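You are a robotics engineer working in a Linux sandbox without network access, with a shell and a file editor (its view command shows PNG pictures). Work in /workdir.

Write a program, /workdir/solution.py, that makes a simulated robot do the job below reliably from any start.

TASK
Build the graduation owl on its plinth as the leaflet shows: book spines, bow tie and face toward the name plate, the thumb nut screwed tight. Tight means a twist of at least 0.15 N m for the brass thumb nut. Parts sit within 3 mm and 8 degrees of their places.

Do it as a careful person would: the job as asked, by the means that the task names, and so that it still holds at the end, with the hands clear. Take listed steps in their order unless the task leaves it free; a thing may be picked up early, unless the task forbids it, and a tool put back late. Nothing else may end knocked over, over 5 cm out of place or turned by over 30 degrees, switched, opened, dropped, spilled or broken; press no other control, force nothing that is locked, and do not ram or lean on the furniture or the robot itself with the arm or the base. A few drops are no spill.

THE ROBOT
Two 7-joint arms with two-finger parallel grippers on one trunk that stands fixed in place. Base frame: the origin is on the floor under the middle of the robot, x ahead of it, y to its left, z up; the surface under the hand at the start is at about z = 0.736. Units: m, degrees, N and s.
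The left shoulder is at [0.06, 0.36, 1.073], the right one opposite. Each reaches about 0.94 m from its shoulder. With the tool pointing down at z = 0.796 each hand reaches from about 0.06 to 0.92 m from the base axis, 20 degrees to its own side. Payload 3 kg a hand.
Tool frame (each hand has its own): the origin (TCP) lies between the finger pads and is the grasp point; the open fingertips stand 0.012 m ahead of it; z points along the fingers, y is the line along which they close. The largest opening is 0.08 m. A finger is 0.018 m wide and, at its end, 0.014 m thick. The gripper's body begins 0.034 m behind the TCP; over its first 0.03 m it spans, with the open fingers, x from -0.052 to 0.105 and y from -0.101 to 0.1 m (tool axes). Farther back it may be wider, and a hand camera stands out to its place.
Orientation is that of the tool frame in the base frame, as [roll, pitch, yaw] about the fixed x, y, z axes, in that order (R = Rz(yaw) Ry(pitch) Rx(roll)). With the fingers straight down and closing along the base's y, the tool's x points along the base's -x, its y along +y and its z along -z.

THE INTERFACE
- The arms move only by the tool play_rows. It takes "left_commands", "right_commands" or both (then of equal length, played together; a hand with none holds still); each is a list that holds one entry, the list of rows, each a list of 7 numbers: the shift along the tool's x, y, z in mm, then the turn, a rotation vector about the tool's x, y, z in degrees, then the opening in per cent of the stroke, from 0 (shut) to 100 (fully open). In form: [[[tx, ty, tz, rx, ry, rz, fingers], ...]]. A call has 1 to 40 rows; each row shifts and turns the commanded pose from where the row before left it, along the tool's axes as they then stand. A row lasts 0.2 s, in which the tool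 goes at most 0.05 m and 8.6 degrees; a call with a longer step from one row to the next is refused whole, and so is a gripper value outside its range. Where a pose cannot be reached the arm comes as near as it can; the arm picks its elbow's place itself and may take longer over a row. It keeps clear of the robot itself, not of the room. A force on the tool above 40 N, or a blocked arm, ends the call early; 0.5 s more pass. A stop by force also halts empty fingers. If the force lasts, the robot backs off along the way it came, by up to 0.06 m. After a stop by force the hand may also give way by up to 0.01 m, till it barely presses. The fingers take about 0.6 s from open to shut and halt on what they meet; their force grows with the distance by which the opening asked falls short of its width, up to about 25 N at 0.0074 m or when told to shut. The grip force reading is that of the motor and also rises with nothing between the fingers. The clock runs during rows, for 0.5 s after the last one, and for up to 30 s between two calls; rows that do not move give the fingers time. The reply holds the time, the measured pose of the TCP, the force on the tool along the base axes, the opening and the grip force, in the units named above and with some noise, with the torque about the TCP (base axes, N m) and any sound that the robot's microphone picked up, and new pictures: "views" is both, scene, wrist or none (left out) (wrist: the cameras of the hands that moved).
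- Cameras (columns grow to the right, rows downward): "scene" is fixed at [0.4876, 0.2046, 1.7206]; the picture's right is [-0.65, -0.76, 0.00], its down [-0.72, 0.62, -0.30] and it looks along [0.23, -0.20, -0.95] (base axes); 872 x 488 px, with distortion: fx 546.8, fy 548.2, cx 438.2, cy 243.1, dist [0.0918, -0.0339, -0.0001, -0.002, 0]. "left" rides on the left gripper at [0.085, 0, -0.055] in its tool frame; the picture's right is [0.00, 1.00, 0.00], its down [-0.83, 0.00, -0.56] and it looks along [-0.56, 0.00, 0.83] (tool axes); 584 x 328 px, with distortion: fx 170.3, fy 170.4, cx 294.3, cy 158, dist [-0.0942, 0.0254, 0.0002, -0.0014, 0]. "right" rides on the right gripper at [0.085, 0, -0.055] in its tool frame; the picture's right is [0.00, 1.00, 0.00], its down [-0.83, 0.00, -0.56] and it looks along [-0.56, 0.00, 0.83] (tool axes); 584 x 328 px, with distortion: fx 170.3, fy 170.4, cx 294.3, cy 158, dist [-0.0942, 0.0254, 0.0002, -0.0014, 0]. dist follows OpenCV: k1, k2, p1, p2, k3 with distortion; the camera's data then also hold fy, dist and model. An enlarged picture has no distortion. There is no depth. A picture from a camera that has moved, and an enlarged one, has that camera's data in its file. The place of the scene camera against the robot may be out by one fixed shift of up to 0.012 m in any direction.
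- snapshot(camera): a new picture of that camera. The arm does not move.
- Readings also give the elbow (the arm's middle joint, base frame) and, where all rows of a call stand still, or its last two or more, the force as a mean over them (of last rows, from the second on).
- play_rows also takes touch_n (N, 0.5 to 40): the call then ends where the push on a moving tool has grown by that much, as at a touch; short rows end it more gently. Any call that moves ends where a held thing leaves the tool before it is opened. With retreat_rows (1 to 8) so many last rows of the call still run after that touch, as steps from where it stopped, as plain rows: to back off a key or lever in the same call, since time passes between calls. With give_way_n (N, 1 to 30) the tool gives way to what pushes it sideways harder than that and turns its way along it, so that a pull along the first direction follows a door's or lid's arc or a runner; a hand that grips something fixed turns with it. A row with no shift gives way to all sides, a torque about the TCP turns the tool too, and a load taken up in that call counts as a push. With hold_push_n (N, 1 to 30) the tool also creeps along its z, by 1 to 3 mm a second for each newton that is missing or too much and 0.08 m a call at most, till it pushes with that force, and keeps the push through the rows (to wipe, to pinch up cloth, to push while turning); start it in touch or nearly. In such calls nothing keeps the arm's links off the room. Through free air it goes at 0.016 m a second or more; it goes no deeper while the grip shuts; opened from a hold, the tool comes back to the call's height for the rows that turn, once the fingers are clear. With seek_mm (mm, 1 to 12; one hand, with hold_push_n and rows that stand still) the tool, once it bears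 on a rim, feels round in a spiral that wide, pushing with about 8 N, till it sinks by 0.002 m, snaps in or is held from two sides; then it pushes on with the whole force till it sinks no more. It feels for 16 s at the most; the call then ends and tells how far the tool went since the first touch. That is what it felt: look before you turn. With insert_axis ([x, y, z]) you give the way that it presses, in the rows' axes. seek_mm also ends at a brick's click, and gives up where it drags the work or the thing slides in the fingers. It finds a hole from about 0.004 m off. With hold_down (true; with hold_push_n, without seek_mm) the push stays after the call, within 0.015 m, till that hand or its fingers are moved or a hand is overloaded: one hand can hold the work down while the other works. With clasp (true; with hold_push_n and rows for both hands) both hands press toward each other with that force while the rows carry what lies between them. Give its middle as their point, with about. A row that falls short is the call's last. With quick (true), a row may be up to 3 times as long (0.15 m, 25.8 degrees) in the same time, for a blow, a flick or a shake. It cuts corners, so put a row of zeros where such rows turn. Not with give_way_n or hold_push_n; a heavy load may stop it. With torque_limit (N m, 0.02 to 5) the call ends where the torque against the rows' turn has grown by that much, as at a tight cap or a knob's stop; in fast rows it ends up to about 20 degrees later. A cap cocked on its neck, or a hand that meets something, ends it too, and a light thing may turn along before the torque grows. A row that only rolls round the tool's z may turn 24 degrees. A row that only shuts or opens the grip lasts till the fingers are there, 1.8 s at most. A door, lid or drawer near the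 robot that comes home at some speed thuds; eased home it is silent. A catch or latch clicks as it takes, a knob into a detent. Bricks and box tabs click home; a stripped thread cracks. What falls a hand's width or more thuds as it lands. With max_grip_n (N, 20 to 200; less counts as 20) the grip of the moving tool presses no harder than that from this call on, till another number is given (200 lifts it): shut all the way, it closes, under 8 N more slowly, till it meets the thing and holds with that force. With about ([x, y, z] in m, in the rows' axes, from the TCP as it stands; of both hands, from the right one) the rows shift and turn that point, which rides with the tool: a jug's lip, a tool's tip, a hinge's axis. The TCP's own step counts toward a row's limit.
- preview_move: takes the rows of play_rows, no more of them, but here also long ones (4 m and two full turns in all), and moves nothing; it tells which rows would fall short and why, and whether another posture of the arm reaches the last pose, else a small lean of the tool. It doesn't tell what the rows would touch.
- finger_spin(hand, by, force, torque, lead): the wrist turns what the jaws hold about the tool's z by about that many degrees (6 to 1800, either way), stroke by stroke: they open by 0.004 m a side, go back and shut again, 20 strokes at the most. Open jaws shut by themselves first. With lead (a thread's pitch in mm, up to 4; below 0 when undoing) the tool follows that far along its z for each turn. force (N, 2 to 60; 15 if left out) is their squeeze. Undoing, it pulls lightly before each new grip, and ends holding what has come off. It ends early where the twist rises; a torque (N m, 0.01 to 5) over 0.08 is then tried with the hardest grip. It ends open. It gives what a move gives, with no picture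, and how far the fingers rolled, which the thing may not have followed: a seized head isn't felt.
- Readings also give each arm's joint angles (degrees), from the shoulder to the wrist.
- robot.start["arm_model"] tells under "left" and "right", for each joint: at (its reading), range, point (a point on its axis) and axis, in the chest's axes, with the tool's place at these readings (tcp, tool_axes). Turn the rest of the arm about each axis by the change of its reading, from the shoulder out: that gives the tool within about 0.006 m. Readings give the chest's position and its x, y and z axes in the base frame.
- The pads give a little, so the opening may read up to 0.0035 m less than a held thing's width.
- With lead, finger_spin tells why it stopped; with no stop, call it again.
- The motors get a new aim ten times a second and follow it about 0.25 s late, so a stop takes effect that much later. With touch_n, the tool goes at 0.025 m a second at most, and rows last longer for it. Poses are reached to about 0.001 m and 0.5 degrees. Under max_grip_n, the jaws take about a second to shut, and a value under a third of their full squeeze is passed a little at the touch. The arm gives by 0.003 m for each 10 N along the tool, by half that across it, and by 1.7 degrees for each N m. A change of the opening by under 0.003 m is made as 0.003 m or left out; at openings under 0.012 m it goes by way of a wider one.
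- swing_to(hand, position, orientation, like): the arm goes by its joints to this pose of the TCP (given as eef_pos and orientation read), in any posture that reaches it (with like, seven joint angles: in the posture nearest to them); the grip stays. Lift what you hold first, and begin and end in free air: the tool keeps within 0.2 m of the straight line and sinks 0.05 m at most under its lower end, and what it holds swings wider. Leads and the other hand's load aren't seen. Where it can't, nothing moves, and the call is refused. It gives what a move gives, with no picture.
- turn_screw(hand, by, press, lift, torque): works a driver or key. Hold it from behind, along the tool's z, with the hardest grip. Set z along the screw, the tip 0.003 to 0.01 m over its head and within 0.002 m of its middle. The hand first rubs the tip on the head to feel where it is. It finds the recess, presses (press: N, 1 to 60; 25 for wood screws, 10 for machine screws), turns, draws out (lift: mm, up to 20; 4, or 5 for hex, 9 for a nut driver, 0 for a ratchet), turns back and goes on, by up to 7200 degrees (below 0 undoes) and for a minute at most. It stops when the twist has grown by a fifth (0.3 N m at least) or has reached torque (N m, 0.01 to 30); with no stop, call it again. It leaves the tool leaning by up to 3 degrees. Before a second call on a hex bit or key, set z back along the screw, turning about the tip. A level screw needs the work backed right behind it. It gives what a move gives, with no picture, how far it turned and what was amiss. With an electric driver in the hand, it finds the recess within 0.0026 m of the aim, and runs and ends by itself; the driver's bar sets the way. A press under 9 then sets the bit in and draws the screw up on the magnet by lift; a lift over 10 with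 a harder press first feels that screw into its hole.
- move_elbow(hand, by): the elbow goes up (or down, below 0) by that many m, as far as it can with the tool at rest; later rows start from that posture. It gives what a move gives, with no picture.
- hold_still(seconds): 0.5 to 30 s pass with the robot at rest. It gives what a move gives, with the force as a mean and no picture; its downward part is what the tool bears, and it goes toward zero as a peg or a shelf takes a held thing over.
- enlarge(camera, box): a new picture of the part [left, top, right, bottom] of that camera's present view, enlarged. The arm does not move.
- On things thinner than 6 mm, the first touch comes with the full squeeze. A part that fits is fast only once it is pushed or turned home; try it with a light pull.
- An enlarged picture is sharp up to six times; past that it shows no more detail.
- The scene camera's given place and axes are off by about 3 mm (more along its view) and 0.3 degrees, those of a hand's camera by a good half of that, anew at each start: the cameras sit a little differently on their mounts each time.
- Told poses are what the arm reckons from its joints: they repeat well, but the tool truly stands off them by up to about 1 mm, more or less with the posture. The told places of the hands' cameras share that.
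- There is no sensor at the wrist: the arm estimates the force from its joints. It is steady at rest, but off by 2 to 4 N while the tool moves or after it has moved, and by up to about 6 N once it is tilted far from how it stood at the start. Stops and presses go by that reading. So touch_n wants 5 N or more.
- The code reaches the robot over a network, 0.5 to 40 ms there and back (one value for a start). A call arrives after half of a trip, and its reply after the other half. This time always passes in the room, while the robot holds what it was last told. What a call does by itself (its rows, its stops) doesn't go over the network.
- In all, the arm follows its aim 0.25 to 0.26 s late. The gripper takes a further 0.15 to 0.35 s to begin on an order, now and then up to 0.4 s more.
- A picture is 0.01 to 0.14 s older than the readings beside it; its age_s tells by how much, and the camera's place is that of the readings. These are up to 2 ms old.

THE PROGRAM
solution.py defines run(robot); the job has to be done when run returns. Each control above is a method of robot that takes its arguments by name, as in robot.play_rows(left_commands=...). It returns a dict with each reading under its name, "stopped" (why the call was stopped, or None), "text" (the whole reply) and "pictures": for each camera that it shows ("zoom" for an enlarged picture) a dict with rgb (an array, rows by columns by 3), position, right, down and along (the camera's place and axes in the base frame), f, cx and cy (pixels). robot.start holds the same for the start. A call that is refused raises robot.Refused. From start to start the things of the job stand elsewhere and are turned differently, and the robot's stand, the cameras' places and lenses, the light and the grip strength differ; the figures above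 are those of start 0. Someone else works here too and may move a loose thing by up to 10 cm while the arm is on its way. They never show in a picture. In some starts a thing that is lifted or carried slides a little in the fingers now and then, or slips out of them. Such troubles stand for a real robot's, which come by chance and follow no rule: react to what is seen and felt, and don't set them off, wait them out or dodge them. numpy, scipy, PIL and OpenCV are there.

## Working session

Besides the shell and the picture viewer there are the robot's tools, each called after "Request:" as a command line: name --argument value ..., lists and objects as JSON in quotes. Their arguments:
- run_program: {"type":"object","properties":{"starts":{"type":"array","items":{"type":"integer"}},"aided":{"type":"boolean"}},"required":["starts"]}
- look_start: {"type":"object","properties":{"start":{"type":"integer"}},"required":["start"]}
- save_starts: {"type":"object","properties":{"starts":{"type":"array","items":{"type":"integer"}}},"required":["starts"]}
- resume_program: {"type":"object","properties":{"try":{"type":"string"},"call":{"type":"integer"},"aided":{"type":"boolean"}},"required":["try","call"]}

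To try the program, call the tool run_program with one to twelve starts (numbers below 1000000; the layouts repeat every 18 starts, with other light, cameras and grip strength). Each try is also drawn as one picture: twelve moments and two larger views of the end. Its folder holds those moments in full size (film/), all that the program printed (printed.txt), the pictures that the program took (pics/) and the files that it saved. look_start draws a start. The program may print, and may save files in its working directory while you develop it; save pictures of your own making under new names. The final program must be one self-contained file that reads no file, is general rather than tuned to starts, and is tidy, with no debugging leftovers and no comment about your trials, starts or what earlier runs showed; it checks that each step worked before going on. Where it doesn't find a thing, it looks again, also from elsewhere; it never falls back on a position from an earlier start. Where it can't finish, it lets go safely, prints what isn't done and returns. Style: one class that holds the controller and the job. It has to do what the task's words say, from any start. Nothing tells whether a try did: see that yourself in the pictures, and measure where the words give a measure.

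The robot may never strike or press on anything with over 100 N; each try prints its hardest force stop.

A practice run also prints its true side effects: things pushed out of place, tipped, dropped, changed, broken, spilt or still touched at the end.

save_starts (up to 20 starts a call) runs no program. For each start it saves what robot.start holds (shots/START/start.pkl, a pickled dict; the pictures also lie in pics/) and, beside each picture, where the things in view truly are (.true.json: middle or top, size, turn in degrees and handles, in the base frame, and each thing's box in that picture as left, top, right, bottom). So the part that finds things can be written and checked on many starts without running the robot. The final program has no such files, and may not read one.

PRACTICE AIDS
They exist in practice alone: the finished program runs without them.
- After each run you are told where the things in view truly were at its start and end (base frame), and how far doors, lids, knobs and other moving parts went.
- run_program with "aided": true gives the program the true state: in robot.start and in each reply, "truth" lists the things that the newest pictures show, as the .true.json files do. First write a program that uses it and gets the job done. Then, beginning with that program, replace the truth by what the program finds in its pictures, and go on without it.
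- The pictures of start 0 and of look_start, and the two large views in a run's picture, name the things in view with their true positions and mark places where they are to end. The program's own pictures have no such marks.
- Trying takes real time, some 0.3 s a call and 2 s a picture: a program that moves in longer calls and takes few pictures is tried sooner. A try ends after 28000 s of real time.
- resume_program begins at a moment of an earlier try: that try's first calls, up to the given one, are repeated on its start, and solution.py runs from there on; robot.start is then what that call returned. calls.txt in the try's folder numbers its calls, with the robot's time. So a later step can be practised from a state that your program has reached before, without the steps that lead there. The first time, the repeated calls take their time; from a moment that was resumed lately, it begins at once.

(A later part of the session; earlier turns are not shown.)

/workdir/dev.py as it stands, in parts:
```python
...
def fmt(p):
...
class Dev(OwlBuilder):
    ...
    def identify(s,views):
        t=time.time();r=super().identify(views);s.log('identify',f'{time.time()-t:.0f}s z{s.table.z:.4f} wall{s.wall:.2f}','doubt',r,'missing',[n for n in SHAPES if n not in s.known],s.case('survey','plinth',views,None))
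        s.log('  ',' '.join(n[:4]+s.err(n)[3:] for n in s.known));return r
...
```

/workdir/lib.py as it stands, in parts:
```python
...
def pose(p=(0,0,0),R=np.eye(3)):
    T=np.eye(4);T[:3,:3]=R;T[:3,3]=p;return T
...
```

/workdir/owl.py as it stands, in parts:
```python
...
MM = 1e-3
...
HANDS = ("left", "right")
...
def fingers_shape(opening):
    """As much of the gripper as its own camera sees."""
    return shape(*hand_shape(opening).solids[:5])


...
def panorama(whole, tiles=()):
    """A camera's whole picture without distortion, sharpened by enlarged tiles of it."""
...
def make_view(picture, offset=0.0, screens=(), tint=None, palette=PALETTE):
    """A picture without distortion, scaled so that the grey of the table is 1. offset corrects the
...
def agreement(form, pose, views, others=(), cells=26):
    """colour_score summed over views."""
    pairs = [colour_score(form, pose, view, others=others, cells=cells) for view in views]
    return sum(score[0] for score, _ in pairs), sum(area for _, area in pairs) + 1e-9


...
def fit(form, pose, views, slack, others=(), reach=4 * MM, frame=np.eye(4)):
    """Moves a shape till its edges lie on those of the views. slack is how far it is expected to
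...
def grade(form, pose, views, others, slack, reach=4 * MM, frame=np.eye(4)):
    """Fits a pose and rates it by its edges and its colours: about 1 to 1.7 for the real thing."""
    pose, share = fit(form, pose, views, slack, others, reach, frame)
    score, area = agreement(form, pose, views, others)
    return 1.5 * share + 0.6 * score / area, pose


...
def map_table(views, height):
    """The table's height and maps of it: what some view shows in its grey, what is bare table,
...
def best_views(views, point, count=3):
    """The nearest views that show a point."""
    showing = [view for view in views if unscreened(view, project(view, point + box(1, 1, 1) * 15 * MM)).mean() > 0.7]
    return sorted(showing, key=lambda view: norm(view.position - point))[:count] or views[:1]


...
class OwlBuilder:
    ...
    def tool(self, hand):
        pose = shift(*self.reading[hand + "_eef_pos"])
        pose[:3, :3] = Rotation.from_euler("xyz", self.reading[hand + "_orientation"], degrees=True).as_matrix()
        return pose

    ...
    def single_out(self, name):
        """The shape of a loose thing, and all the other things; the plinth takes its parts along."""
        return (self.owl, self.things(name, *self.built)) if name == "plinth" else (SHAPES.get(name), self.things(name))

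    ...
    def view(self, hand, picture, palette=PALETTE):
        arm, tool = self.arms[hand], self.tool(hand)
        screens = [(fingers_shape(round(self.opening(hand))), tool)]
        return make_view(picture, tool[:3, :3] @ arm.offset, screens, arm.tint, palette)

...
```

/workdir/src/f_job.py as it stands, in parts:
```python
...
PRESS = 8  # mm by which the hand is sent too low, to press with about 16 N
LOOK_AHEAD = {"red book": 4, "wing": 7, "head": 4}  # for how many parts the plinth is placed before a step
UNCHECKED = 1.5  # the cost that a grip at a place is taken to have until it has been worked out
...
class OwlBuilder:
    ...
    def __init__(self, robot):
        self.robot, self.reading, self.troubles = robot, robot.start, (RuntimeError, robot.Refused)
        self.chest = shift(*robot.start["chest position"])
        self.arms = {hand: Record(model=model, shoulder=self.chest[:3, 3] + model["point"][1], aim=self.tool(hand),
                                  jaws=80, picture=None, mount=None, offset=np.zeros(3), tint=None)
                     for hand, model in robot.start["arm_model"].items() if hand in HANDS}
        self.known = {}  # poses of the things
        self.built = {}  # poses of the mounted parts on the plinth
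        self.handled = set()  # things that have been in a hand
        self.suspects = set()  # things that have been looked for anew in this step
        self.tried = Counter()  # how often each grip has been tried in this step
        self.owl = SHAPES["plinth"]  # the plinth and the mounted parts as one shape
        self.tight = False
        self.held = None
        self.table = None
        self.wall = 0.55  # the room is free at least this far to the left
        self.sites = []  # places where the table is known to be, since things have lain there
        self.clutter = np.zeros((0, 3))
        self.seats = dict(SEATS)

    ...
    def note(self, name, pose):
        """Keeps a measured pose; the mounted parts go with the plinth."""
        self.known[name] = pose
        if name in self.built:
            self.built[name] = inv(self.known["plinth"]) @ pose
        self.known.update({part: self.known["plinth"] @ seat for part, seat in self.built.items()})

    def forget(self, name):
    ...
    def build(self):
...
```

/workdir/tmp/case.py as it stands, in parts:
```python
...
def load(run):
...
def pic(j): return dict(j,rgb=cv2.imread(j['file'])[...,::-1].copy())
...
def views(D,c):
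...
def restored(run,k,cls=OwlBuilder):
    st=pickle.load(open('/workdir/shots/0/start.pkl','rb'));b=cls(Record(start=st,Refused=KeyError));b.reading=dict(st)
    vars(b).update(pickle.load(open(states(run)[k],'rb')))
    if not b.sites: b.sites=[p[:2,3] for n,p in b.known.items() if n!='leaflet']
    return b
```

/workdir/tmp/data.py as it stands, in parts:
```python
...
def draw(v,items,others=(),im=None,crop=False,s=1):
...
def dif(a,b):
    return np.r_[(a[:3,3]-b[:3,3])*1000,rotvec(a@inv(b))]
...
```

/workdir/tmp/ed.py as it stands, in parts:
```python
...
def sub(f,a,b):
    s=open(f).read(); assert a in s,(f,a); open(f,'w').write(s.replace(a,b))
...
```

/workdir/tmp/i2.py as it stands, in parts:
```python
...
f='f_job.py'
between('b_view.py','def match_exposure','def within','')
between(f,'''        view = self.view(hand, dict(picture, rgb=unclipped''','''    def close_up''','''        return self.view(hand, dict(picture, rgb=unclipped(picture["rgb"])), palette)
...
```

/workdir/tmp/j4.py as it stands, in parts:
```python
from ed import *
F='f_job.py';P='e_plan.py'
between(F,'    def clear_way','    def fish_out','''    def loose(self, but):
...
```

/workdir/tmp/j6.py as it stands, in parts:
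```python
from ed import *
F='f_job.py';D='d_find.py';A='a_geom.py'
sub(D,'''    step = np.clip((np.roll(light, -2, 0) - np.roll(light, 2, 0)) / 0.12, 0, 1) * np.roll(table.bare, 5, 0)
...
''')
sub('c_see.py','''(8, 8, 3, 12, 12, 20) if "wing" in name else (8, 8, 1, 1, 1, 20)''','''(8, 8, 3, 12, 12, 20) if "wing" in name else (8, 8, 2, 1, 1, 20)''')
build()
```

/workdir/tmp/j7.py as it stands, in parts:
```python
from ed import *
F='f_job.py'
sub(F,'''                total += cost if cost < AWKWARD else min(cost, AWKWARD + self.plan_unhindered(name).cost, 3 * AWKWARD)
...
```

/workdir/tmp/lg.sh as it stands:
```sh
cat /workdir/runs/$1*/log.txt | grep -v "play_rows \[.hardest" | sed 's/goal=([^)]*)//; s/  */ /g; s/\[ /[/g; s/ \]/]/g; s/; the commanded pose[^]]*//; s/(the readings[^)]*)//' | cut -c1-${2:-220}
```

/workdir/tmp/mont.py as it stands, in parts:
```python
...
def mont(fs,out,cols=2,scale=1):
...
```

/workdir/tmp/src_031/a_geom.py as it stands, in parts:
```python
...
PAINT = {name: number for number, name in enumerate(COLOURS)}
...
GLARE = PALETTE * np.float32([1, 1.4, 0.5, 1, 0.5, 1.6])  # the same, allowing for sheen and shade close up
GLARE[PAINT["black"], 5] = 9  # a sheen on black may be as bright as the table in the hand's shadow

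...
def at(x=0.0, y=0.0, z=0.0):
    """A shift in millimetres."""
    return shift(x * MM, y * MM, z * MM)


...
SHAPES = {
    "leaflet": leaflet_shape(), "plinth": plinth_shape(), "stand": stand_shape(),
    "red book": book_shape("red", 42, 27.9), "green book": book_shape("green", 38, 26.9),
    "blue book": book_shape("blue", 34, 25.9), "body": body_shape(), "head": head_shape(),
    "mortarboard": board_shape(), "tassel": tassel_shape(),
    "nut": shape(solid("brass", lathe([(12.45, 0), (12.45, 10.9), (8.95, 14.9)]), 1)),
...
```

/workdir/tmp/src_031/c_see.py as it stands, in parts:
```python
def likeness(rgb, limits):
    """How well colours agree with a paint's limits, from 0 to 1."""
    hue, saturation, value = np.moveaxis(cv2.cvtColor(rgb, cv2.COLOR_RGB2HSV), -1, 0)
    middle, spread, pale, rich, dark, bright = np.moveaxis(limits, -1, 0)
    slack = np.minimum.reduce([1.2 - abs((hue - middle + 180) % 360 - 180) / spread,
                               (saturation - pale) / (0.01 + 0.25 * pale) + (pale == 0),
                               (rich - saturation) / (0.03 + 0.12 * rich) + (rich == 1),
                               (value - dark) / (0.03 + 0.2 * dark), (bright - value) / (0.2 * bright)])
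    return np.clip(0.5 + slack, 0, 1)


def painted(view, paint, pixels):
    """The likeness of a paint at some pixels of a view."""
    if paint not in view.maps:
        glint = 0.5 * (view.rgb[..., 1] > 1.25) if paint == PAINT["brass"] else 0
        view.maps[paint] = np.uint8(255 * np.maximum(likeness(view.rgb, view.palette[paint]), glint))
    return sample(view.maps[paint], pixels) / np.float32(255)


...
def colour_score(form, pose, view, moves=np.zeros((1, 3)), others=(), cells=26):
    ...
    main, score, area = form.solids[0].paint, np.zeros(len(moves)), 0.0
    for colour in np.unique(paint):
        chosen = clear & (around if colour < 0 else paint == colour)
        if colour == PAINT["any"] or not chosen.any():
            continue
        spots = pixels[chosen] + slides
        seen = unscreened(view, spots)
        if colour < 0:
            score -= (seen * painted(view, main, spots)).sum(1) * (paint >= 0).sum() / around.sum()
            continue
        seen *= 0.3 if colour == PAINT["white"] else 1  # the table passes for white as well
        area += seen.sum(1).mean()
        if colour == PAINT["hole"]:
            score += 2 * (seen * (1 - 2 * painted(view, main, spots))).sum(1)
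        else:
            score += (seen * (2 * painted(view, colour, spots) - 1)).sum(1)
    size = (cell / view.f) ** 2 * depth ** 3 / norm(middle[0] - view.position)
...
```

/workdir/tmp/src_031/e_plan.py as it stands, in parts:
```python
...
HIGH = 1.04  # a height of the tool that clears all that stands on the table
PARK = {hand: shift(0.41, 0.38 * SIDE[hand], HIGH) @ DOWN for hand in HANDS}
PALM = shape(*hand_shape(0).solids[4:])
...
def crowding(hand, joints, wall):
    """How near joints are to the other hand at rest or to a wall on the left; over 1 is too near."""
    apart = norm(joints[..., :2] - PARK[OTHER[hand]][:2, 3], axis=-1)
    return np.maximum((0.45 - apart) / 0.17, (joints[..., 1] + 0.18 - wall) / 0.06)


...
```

View /workdir/tmp/m.jpg

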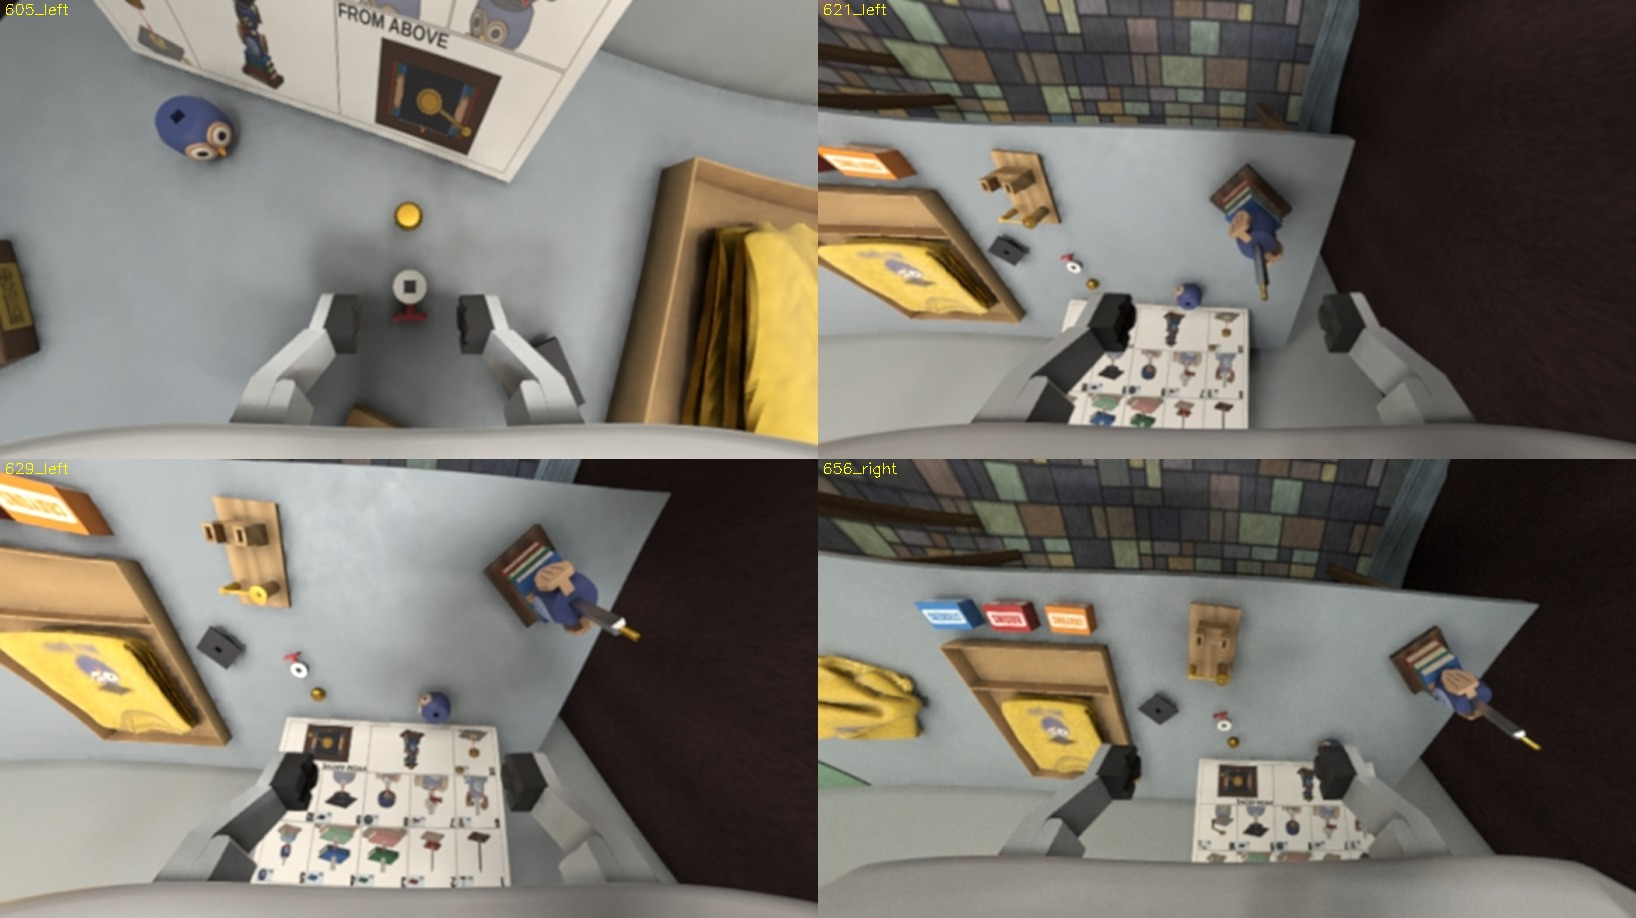

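```bash
cd /workdir/tmp && cat >> case.py <<'EOF'
def survey_views(run,b,nums,op=80):
    """survey views from the pictures with these numbers"""
    import json
    V=[]
    for n in nums:
        f=[x for h in HANDS for x in glob.glob(f'/workdir/runs/{run}/pics/{n:03d}_{h}.json')][0];h='left' if 'left' in f else 'right'
        P=lambda f:pic(dict(json.load(open(f)),file=f[:-4]+'png'))
        w=P(f);p=panorama(w,[P(f'/workdir/runs/{run}/pics/{n-k:03d}_zoom.json') for k in range(1,7)])
        cam=np.eye(4);cam[:3]=np.transpose([w[k] for k in ("right","down","along","position")]);a=b.arms[h];tool=cam@inv(a.mount)
        V.append(make_view(p,tool[:3,:3]@a.offset,[(fingers_shape(op),tool)],a.tint))
    return V
EOF
cat > k1.py <<'EOF'
from case import *
from dev import fmt
run='031_start8';b=restored(run,-1)
V=survey_views(run,b,[621,629,640,648,656])
form,others=b.single_out('plinth');pose=b.known['plinth'];print(fmt(pose),list(b.built))
C=best_views(V,pose[:3,3])
p,share=fit(form,pose,C,(3,3,.01,.01,.01,5),others);print(fmt(p),share,[np.divide(*agreement(form,p,[v],others)) for v in V])
print(grade(form,pose,C,others,(3,3,.01,.01,.01,5))[0])
mont([draw(v,[(form,p)],others,crop=500,s=1.5) for v in C],'m.jpg',3)
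EOF
python k1.py
```

```text
(660.0,365.0,744.7 y45.0 t0.0) ['red book', 'green book', 'blue book', 'body', 'wing', 'second wing']
(659.7,365.9,744.7 y45.0 t0.0) 0.29903130061648003 [np.float64(0.550936766827381), np.float64(0.5591972796794367), np.float64(0.5414130898267583), np.float64(0.5858269402792194), np.float64(0.23349196736957803)]
0.7165895523176372
```

View /workdir/tmp/m.jpg

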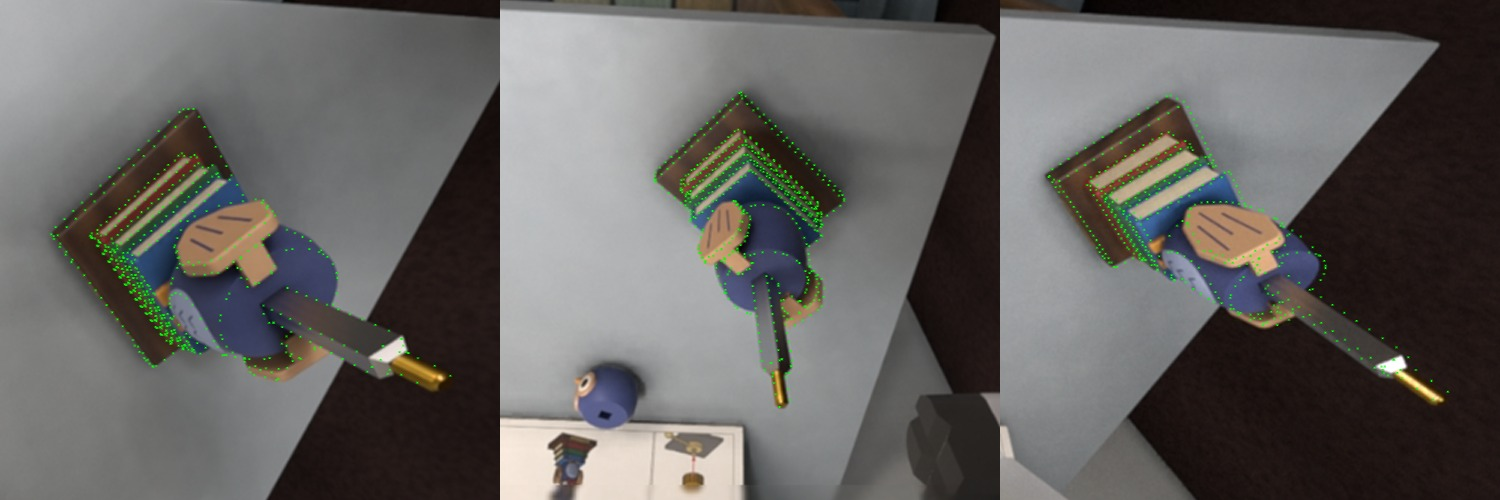

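```bash
cd /workdir/tmp && cat > k2.py <<'EOF'
from ed import *
sub('f_job.py','''        self.known.update({part: self.known["plinth"] @ seat for part, seat in self.built.items()})
''','''        elif name == "plinth":
            self.known.update({part: pose @ seat for part, seat in self.built.items()})
''')
sub('f_job.py','LOOK_AHEAD = {"red book": 4, "wing": 7, "head": 4}  # for how many parts the plinth is placed before a step','LOOK_AHEAD = {"red book": 4, "wing": 2, "second wing": 1, "collar": 5}  # for how many parts the plinth is placed')
sub('e_plan.py','''    return np.maximum((0.45 - apart) / 0.17, (joints[..., 1] + 0.18 - wall) / 0.06)''','''    wall = np.maximum(NEAREST_WALL, wall - 0.14 * abs(0.8 - joints[..., 0]))  # it may run askew
    return np.maximum((0.45 - apart) / 0.17, (joints[..., 1] + 0.18 - wall) / 0.06)''')
sub('e_plan.py','''PARK = {''','''NEAREST_WALL = 0.55  # the room is free at least this far to the left
PARK = {''')
sub('f_job.py','''self.wall = 0.55  # the room is free at least this far to the left''','''self.wall = NEAREST_WALL''')
build()
EOF
python k2.py && cat > k1.py <<'EOF'
from case import *
from dev import fmt
run='031_start8';b=restored(run,-1)
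V=survey_views(run,b,[621,629,640,648,656])
b.table=map_table(V,b.table.z)
f=b.find
def find(n,v):
    t=time.time();r=f(n,v);print(n,r[0],fmt(r[1]),time.time()-t);return r
b.find=find
print(b.identify(V),fmt(b.known.get('plinth')))
EOF
python k1.py; sh lg.sh 031_start2 200 | grep -n "mortarboard\|#9[0-9] \|#10[0-5] " | head -40; python mont.py m.jpg 2 1 ../runs/031_start2/ov/{093,094,100,101}.jpg
```

```text
plinth -1 None 0.623258113861084
[] None
1: 0 0 SURVEY red book green book blue book body wing second wing collar head mortarboard tassel nut
207: 466 565 ADD mortarboard
208: 466 565 plan mortarboard -> cost=1.82 hand=left grip=grip(z[-0. -0.5 -0.8] x[0. 0.8 -0.5] at[0. 18.6 17.7]) last=True 0s
209: 469 570 measure mortarboard #90 q1.33 (796.1,-51.3,741.2 y23.7 t0.0) moved [-0.1 2.1 0.4 -0. 0. -0.3] err[-0.9 0.7 0.2 y-0 T0]
210: 471 572 measure mortarboard #91 q1.11 (796.4,-51.9,740.4 y23.6 t0.2) moved [0.2 -0.7 -0.8 -0.2 -0. -0.1] err[-0.6 0.1 -0.6 y-0 T0]
211: 476 579 grasp True #92 q1.04 moved [0.3 -0.5 -0.5 0.1 -0.1 0.] (796.6,-51.9,760.6 y23.5 t0.1) err[-0.4 1.1 0.6 y-0 T0] op55.4
212: 476 579 plan mortarboard -> cost=0.00 hand=left grip=grip(z[0. -0.5 -0.8] x[0. 0.8 -0.5] at[0.1 18.1 17.6]) last=True 0s
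214: 482 586 measure plinth #93 q1.83 (583.4,384.8,740.5 y88.9 t0.2) moved [-0.8 0.1 -0.2 0. 0.1 -0.4] err[0.8 0.4 -0.0 y-0 T0]
215: 483 586 grasp FAIL #94 q-0.07 moved [0. 0. 0. 0. 0. 0.] (510.9,342.2,967.2 y-0.6 t0.2) err[-0.1 1.2 0.2 y-1 T0] op55.4
216: 483 586 RAISED RuntimeError('the mortarboard has turned in the hand') ['mount:1713', 'insert:1626', 'sight:1437', 'check_grasp:1413']
221: 489 599 SURVEY mortarboard
222: 530 619 identify 2s z0.7407 wall0.75 doubt [] missing [] #95 q1.19
224: 530 619 ADD mortarboard
225: 530 619 plan mortarboard -> cost=0.20 hand=left grip=grip(z[0.3 -0. -0.9] x[0.9 -0. 0.3] at[-18. 0. 17.]) last=True 0s
226: 534 632 measure mortarboard #96 q1.02 (783.7,47.2,742.2 y-0.2 t0.1) moved [2.3 2. 1.5 0. 0. -0.1] err[1.7 1.2 1.2 y-0 T0]
227: 536 635 measure mortarboard #97 q0.97 (783.8,47.0,742.0 y-0.2 t0.1) moved [0.1 -0.2 -0.2 0.1 0. -0.] err[1.8 1.0 1.0 y-0 T0]
228: 541 642 grasp True #98 q1.06 moved [-0.2 -0.7 -0.8 0.1 0.1 0.3] (783.9,47.1,761.3 y-0.4 t0.2) err[0.9 0.0 1.3 y-0 T0] op55.1
229: 541 642 plan mortarboard -> cost=0.00 hand=left grip=grip(z[0.3 -0. -0.9] x[0.9 0. 0.3] at[-17.8 -0.3 16.4]) last=True 0s
231: 547 649 measure plinth #99 q1.32 (583.1,384.6,740.9 y89.4 t0.2) moved [-0.4 0.9 0.5 -0. 0.1 1.1] err[0.7 0.3 0.4 y0 T0]
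232: 548 649 grasp True #100 q1.27 moved [0.2 0.5 -0.3 -0.1 -0.5 0.1] (498.9,382.7,967.9 y88.3 t0.3) err[-0.1 0.7 0.9 y-1 T0] op55.1
233: 550 652 grasp FAIL #101 q0.18 moved [0. 0. 0. 0. -0. 0.] (583.5,384.1,947.9 y89.3 t0.1) err[0.5 1.1 0.9 y-1 T1] op55.1
234: 550 652 RAISED RuntimeError('the mortarboard has turned in the hand') ['mount:1713', 'insert:1628', 'hover:1599', 'check_grasp:1413']
238: 555 663 SURVEY mortarboard
239: 596 683 identify 2s z0.7407 wall0.75 doubt [] missing [] #102 q1.19
241: 596 683 ADD mortarboard
242: 596 683 plan mortarboard -> cost=0.00 hand=left grip=grip(z[-0. -0. -1.] x[0. 1. -0.] at[0. 0. 17.]) last=True 0s
243: 600 693 measure mortarboard #103 q1.35 (659.1,175.8,741.6 y-0.6 t0.0) moved [0.8 2.4 0.8 -0. 0. -0.4] err[0.1 0.8 0.6 y-1 T0]
244: 602 696 measure mortarboard #104 q0.66 (659.1,175.8,741.6 y-0.6 t0.0) moved [0. 0. 0. -0. 0. -0.] err[80.1 23.8 0.6 y-3 T0]
245: 602 696 RAISED RuntimeError('the mortarboard is not where it was') ['add:1790', 'bring:1767', 'pick:1576', 'approach:1566', 'measure:1373']
247: 603 697 SURVEY mortarboard
249: 646 720 identify 2s z0.7407 wall0.75 doubt ['mortarboard'] missing [] #105 q1.22
252: 653 736 examine mortarboard #106 q1.20 (568.2,149.0,740.8 y2.1 t0.0) err[0.2 -0.0 -0.2 y0 T0]
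253: 653 736 ADD mortarboard
254: 653 736 plan mortarboard -> cost=2.00 hand=left grip=grip(z[-0. 0. -1.] x[1. -0. -0.] at[0. -0. 17.]) last=True 0s
255: 656 740 measure mortarboard #107 q1.06 (569.7,149.3,741.4 y2.3 t0.0) moved [1.5 0.4 0.6 0. -0. 0.2] err[1.7 0.3 0.4 y0 T0]
256: 658 743 measure mortarboard #108 q1.02 (569.8,149.0,741.8 y2.3 t0.3) moved [0.1 -0.3 0.4 0. -0.2 0.] err[1.8 0.0 0.8 y0 T0]
258: 663 750 plan mortarboard -> cost=0.00 hand=left grip=grip(z[-0. -0. -1.] x[1. 0. -0.] at[0.4 -0.1 17.1]) last=True 0s
266: 679 767 measure mortarboard #114 q1.31 (582.7,385.1,907.1 y89.1 t0.2) moved [-0.4 0.6 -0.2 -0. 0.2 -0.] err[-0.2 1.1 1.1 y0 T0]
```

View /workdir/tmp/m.jpg

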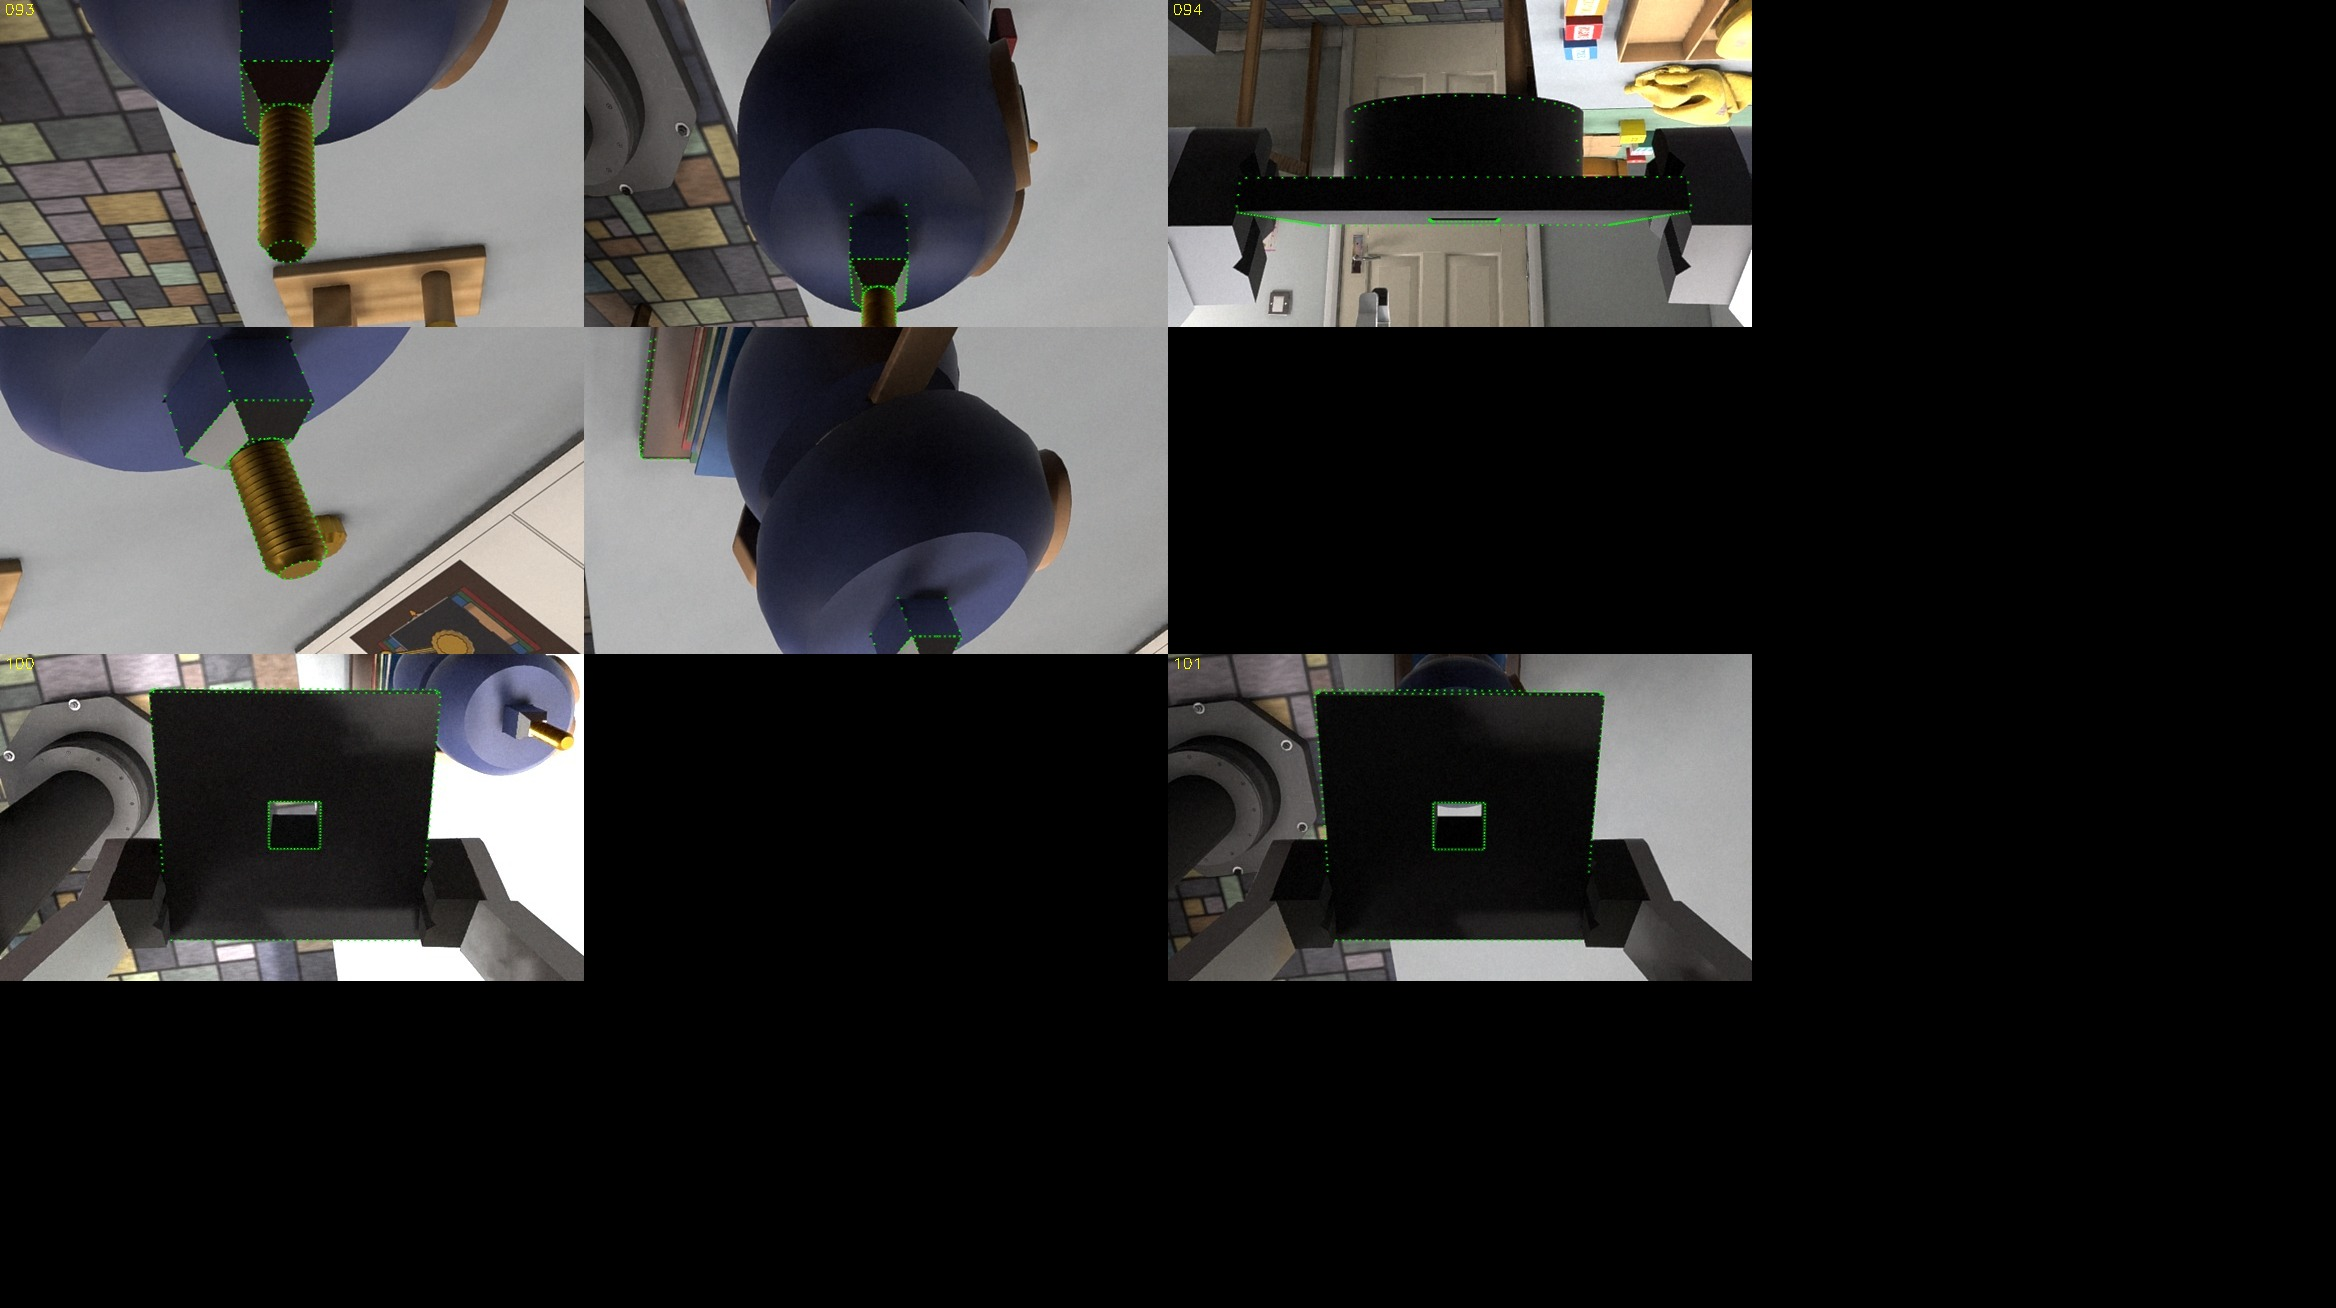

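```bash
cd /workdir/tmp && cat > reg2.py <<'EOF'
"""re-grades saved cases, true and shifted: python reg2.py name runs..."""
from case import *
name=sys.argv[1]
for run in sys.argv[2:]:
    D=load(run);out=[]
    for c in D['cases']:
        if c['kind'] in('measure','grasp','examine') and name in c['name']:
            V=views(D,c);n=c['name'];p=c['known'][n];q=grade(SHAPES[n],p,V,others(c),[.3]*6,.001)[0]
            q1=max(grade(SHAPES[n],at(*d)@p,V,others(c),(4,4,1,.5,.5,10))[0] for d in((30,10),(-10,30)))
            out.append(f"{c['kind'][0]}{c['k']}:{q:.2f}/{q1:.2f}")
    print(run,*out)
EOF
R="031_start1 031_start2 031_start7 030_start13 030_start14 030_start16 030_start17 026_start1 026_start5"
python reg2.py mortar $R
cat > k3.py <<'EOF'
from ed import *
sub('a_geom.py','GLARE[PAINT["black"], 5] = 9  # a sheen on black may be as bright as the table in the hand\'s shadow','GLARE[PAINT["black"], 4:] = 0, 9  # black may be pitch dark, or shine as brightly as the table')
sub('b_view.py','''    hue, saturation, value = np.moveaxis(cv2.cvtColor(rgb, cv2.COLOR_RGB2HSV), -1, 0)
    middle, spread, pale, rich, dark, bright = np.moveaxis(limits, -1, 0)
''','''    middle, spread, pale, rich, dark, bright = np.moveaxis(limits, -1, 0)
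    veil = np.float32(0.1) * (dark == 0)[..., None]  # in the pitch dark, colour is only grain
    hue, saturation, value = np.moveaxis(cv2.cvtColor(rgb + veil, cv2.COLOR_RGB2HSV), -1, 0)
''')
sub('b_view.py','''        glint = 0.5 * (view.rgb[..., 1] > 1.25) if paint == PAINT["brass"] else 0
        view.maps[paint] = np.uint8(255 * np.maximum(likeness(view.rgb, view.palette[paint]), glint))
''','''        like, light = likeness(view.rgb, view.palette[paint]), view.rgb[..., 1]
        if paint == PAINT["brass"]:  # a glint or a sheen counts neither for nor against
            like = np.maximum(like, 0.5 * (light > 1.25))
        if paint == PAINT["black"]:
            like = np.minimum(like, 1 - 0.5 * (light > 0.7))
        view.maps[paint] = np.uint8(255 * like)
''')
sub('c_see.py','score -= (seen * painted(view, main, spots)).sum(1) * (paint >= 0).sum() / around.sum()','score -= (seen * painted(view, main, spots) ** 2).sum(1) * (paint >= 0).sum() / around.sum()')
build()
EOF
grep -n "def likeness\|def painted" ../src/*.py
```

```text
031_start1 m114:0.97/0.16 m115:0.93/0.19 g116:0.98/0.10 g118:1.41/0.22 g119:1.30/0.39 g120:1.30/0.43 m121:1.12/0.38
031_start2 m90:1.33/0.55 m91:1.11/0.56 g92:1.05/0.69 g94:-0.06/-0.05 m96:1.02/0.22 m97:0.97/0.22 g98:1.06/0.38 g100:1.27/0.30 g101:0.24/0.34 m103:1.36/0.49 m104:0.66/0.36 e106:1.30/0.14 m107:1.06/0.20 m108:1.02/0.28 g109:1.19/0.17 g111:0.80/0.36 g112:0.67/0.24 g113:0.75/0.30 m114:1.31/0.53
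031_start7 m84:1.08/0.28 m85:1.00/0.27 g86:1.13/0.54 g88:1.35/0.37 g89:1.53/0.49 g90:1.46/0.43 m91:1.40/0.47
030_start13
030_start14 e6:1.55/-0.26
030_start16
030_start17
026_start1
026_start5 e2:1.27/-0.07 m88:1.39/0.30 m89:1.33/0.33 g90:1.43/0.25 g92:1.64/0.66 g93:1.63/0.63 g94:1.75/0.62 m95:1.62/0.54
../src/c_see.py:3:def likeness(rgb, limits):
../src/c_see.py:14:def painted(view, paint, pixels):
```

```bash
cd /workdir/tmp && sed -i "s/sub('b_view.py'/sub('c_see.py'/" k3.py && sed -i 's/painted(view, main, spots) \*\* 2/np.maximum(2 * painted(view, main, spots) - 1, 0)/' k3.py && python k3.py && R="031_start1 031_start2 031_start7 030_start14 026_start5" && python reg2.py mortar $R; python mont.py m.jpg 3 0.8 ../runs/031_start2/ov/{104,111,112,108}.jpg ../runs/031_start1/ov/{011,115}.jpg
```

```text
031_start1 m114:1.18/0.23 m115:1.09/0.22 g116:1.14/0.32 g118:1.15/0.10 g119:1.20/0.21 g120:1.24/0.26 m121:1.31/0.28
031_start2 m90:1.52/0.56 m91:1.40/0.57 g92:1.62/0.88 g94:1.22/1.09 m96:1.51/0.23 m97:1.39/0.21 g98:1.38/0.26 g100:1.56/0.26 g101:1.62/0.35 m103:1.56/0.13 m104:0.74/0.11 e106:1.32/0.15 m107:1.36/0.16 m108:1.20/0.19 g109:1.09/0.33 g111:1.37/0.39 g112:1.40/0.42 g113:1.50/0.63 m114:1.62/0.38
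031_start7 m84:1.67/0.22 m85:1.53/0.21 g86:1.46/0.27 g88:1.71/0.33 g89:1.75/0.34 g90:1.72/0.44 m91:1.73/0.47
030_start14 e6:1.57/-0.26
026_start5 e2:1.27/-0.04 m88:1.55/0.14 m89:1.49/0.15 g90:1.38/0.22 g92:1.42/0.61 g93:1.47/0.67 g94:1.66/0.54 m95:1.60/0.43
```

View /workdir/tmp/m.jpg

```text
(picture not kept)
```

```bash
cd /workdir/tmp && sh lg.sh 031_start1 200 | sed -n 8,32p; cat > k4.py <<'EOF'
from case import *
from dev import fmt
D=load('031_start1')
for k in (9,11,12,13):
    c=D['by'][k];V=views(D,c);h=Record(**c['held']);tool=c['tools'][h.hand];form=SHAPES[h.name];O=others(c)
    def attempt(start, slack):
        q, pose = grade(form, tool @ start, V, O, slack, 3 * MM, tool);return q,dif(pose,tool@c['guess'])
    print(k,c['kind'],attempt(c['guess'],(1,1,1,1.5,3,2)),np.divide(*agreement(form,tool@c['guess'],V,O)))
EOF
python k4.py
```

```text
 95 76 plan plinth -> cost=0.67 hand=right grip=grip(z[0. 0.3 -0.9] x[-0. -0.9 -0.3] at[-0. -0.7 169.9]) last=True 0s
 95 76 plan plinth -> cost=0.67 hand=right grip=grip(z[0. 0.3 -0.9] x[-0. -0.9 -0.3] at[-0. -0.7 169.9]) last=True 0s
 95 76 plan plinth -> cost=1.29 hand=left grip=grip(z[0.3 0. -0.9] x[-0.9 0. -0.3] at[-0.7 0. 169.9]) last=True 0s
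 95 76 plan plinth -> cost=0.93 hand=right grip=grip(z[-0.3 0. -0.9] x[0.9 -0. -0.3] at[0.7 -0. 169.9]) last=True 0s
 95 76 plan plinth -> cost=6.59 hand=right grip=grip(z[0. 0. -1.] x[-0. -1. -0.] at[-0. -0. 170.]) last=True 0s
 95 76 plan plinth -> cost=0.67 hand=left grip=grip(z[0. 0.3 -0.9] x[-0. -0.9 -0.3] at[-0. -0.7 169.9]) last=True 0s
 95 76 plan plinth -> cost=3.36 hand=left grip=grip(z[0.3 -0. -0.9] x[0.9 -0. 0.3] at[-0.7 0. 169.9]) last=True 0s
 95 76 plan plinth -> cost=0.99 hand=right grip=grip(z[-0.3 0. -0.9] x[0.9 -0. -0.3] at[0.7 -0. 169.9]) last=True 0s
 95 76 plan plinth -> cost=0.67 hand=right grip=grip(z[0. 0.3 -0.9] x[-0. -0.9 -0.3] at[-0. -0.7 169.9]) last=True 0s
 95 76 BRING_IN_REACH done [38, 28, 26, 32, 35, 26, 17, 33, 23, 26, 32]
 95 76 ADD red book
 95 76 plan red book -> cost=8.71 hand=right grip=grip(z[-0.3 0. -1.] x[1. -0. -0.3] at[31. -0. 16.8]) last=False 1s
 99 115 measure red book #3 q1.87 (643.2,145.0,736.4 y-93.0 t0.1) moved [-0.7 0.2 0.7 -0.1 -0.1 -0.1] err[0.2 0.0 -0.6 y0 T0]
 101 117 measure red book #4 q1.84 (643.3,144.8,736.7 y-93.0 t0.3) moved [0.1 -0.2 0.3 -0.1 -0.1 -0.] err[0.3 -0.2 -0.3 y0 T0]
 106 124 grasp True #5 q1.15 moved [-0.6 -0.3 0.1 0.3 0.1 -0.] (643.7,145.3,756.2 y-93.1 t0.4) err[0.6 0.3 -0.8 y-0 T0] op55.4
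 106 124 plan red book -> cost=8.77 hand=right grip=grip(z[-0.3 -0. -0.9] x[0.9 0. -0.3] at[31.7 -0.2 16.6]) last=False 0s
 106 124 PUT_DOWN (810.0,-245.0,736.7 y120.0 t0.0)
 108 133 !! move_elbow ['right hand out of reach, approached as far as the arm can: row 1'] [28.2, 59.6, -19.3, 77.3, -2.4, 40.7, 80.2]
 110 134 grasp True #6 q1.49 moved [0.1 0.3 0.1 -0.1 -0.1 0.2] (810.6,-244.7,751.9 y120.1 t0.4) err[-0.4 0.4 -0.1 y0 T0] op55.4
 112 137 lower 0 -> -0.11 1s
 114 140 plan red book -> cost=1.69 hand=right grip=grip(z[-0.5 0. -0.8] x[0.8 -0. -0.5] at[31. -0. 17.7]) last=True 0s
 117 142 measure red book #7 q1.85 (808.6,-244.9,736.6 y120.4 t0.1) moved [-1.4 0.1 -0.2 0. 0.1 0.4] err[-0.4 0.1 -0.4 y0 T0]
 119 145 measure red book #8 q1.75 (808.5,-244.7,736.9 y120.3 t0.2) moved [-0.1 0.2 0.4 0. 0.1 -0.] err[-0.5 0.3 -0.1 y0 T0]
 124 152 grasp True #9 q1.57 moved [-0.3 -0.5 0.3 -0.2 0.7 -0.5] (808.6,-245.1,756.7 y120.9 t0.7) err[-0.3 -0.2 -0.3 y-0 T0] op55.4
 124 152 plan red book -> cost=0.01 hand=right grip=grip(z[-0.5 0. -0.8] x[0.8 -0. -0.5] at[31.2 -0.4 17.2]) last=True 0s
9 grasp (np.float64(1.466052256254481), array([-0.2, -0.6, -0.1,  0.6,  0.4,  0.6])) 0.845258498162325
11 grasp (np.float64(1.0917509560508922), array([ 0.1,  0.7, -0. , -0.2, -0.1,  1. ])) 0.46571308528566757
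12 grasp (np.float64(1.0141195982249256), array([-0.3,  0. ,  0.3,  0.5, -0. , -0.3])) 0.2988790287349345
13 grasp (np.float64(1.0333503189432056), array([-0.1,  0. ,  0.3,  0.4,  0. , -0.2])) 0.2996513864199222
```

```bash
cd /workdir/tmp && sh lg.sh 031_start1 200 | sed -n 33,46p; cat >> k4.py <<'EOF'
c9=D['by'][9];c=D['by'][11];V=views(D,c);h=Record(**c['held']);tool=c['tools'][h.hand];O=others(c)
for v in V: print(v.tint,v.rgb.max())
q,p=grade(form,tool@c9['guess'],V,O,(1,1,1,1.5,3,2),.003,tool);print(q,dif(p,tool@c9['guess']),np.divide(*agreement(form,p,V,O)))
mont([draw(V[0],[(form,P)],O,s=2) for P in (tool@c9['held']['pose'],c['known']['red book'])]+[cv2.resize(cv2.imread(V[0]['file']),None,fx=2,fy=2)],'m.jpg',2)
EOF
python k4.py
```

```text
 124 152 MOUNT (761.9,-4.5,750.7 y-93.9 t0.0)
 126 160 !! move_elbow ['right hand out of reach, approached as far as the arm can: row 1'] [7.6, 49.8, 28.1, 69.1, 9.9, 48.7, -67.7]
 132 163 measure plinth #10 q1.66 (762.5,-5.8,737.0 y-94.1 t0.3) moved [0.6 -1.3 0.3 -0.3 -0.1 -0.2] err[-1.1 -1.3 0.5 y-0 T0]
 133 163 grasp False #11 q0.94 moved [3.7 0.4 3.9 -0.1 7.1 -0.5] (687.4,36.9,958.2 y-93.5 t7.1) err[-0.5 -1.1 -5.9 y1 T1] op55.4
 135 166 grasp True #12 q0.91 moved [-0.2 0.3 -0.2 0.1 -0.5 0.2] (761.6,-5.5,943.7 y-94.6 t0.1) err[-0.4 0.4 -5.3 y0 T7] op55.4
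 137 170 lower 156.00 -> 155.54 3s
 138 170 grasp True #13 q1.01 moved [0. -0.1 0. -0.1 0.1 -0.] (762.5,-5.2,906.5 y-94.1 t0.6) err[-0.5 -0.1 -5.5 y-0 T7] op55.4
 139 171 !! play_rows ["stopped in row 1 (right hand): the force on the tool changed by as much as was asked] 
 139 171 follow FAILED right (760.7,-38.2,919.6 y-95.0 t141.3) aim (760.2,-38.2,771.7 y-94.9 t140.8) [-6.0, 49.0, 33.9, 84.0, 17.9, 39.8, -83.2] [1.0, 0.1, 0.9]
 139 171 lower 2.02 -> 149.65 2s
 140 172 !! play_rows ['heard: thud'] 
 142 174 measure red book #14 q1.74 (763.2,-5.1,751.0 y-94.7 t0.6) moved [0.7 0.6 0. -0.2 -0.3 -0.6] err[0.2 -1.0 0.0 y0 T0]
 142 174 ADD green book
 142 174 plan green book -> cost=7.96 hand=left grip=grip(z[0.3 -0. -0.9] x[0.9 -0. 0.3] at[0. 0. 17.]) last=False 2s
9 grasp (np.float64(1.466052256254481), array([-0.2, -0.6, -0.1,  0.6,  0.4,  0.6])) 0.845258498162325
11 grasp (np.float64(1.0917509560508922), array([ 0.1,  0.7, -0. , -0.2, -0.1,  1. ])) 0.46571308528566757
12 grasp (np.float64(1.0141195982249256), array([-0.3,  0. ,  0.3,  0.5, -0. , -0.3])) 0.2988790287349345
13 grasp (np.float64(1.0333503189432056), array([-0.1,  0. ,  0.3,  0.4,  0. , -0.2])) 0.2996513864199222
[ 0.1 -0. ] 3.434723
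1.0917509560508922 [ 0.1  0.7 -0.  -0.2 -0.1  1. ] 0.5671989406306404Traceback (most recent call last):
  File "/workdir/tmp/k4.py", line 12, in <module>
    mont([draw(V[0],[(form,P)],O,s=2) for P in (tool@c9['held']['pose'],c['known']['red book'])]+[cv2.resize(cv2.imread(V[0]['file']),None,fx=2,fy=2)],'m.jpg',2)
                                                                                                                        ~~~~^^^^^^^^
TypeError: 'types.SimpleNamespace' object is not subscriptable
```

View /workdir/tmp/m.jpg

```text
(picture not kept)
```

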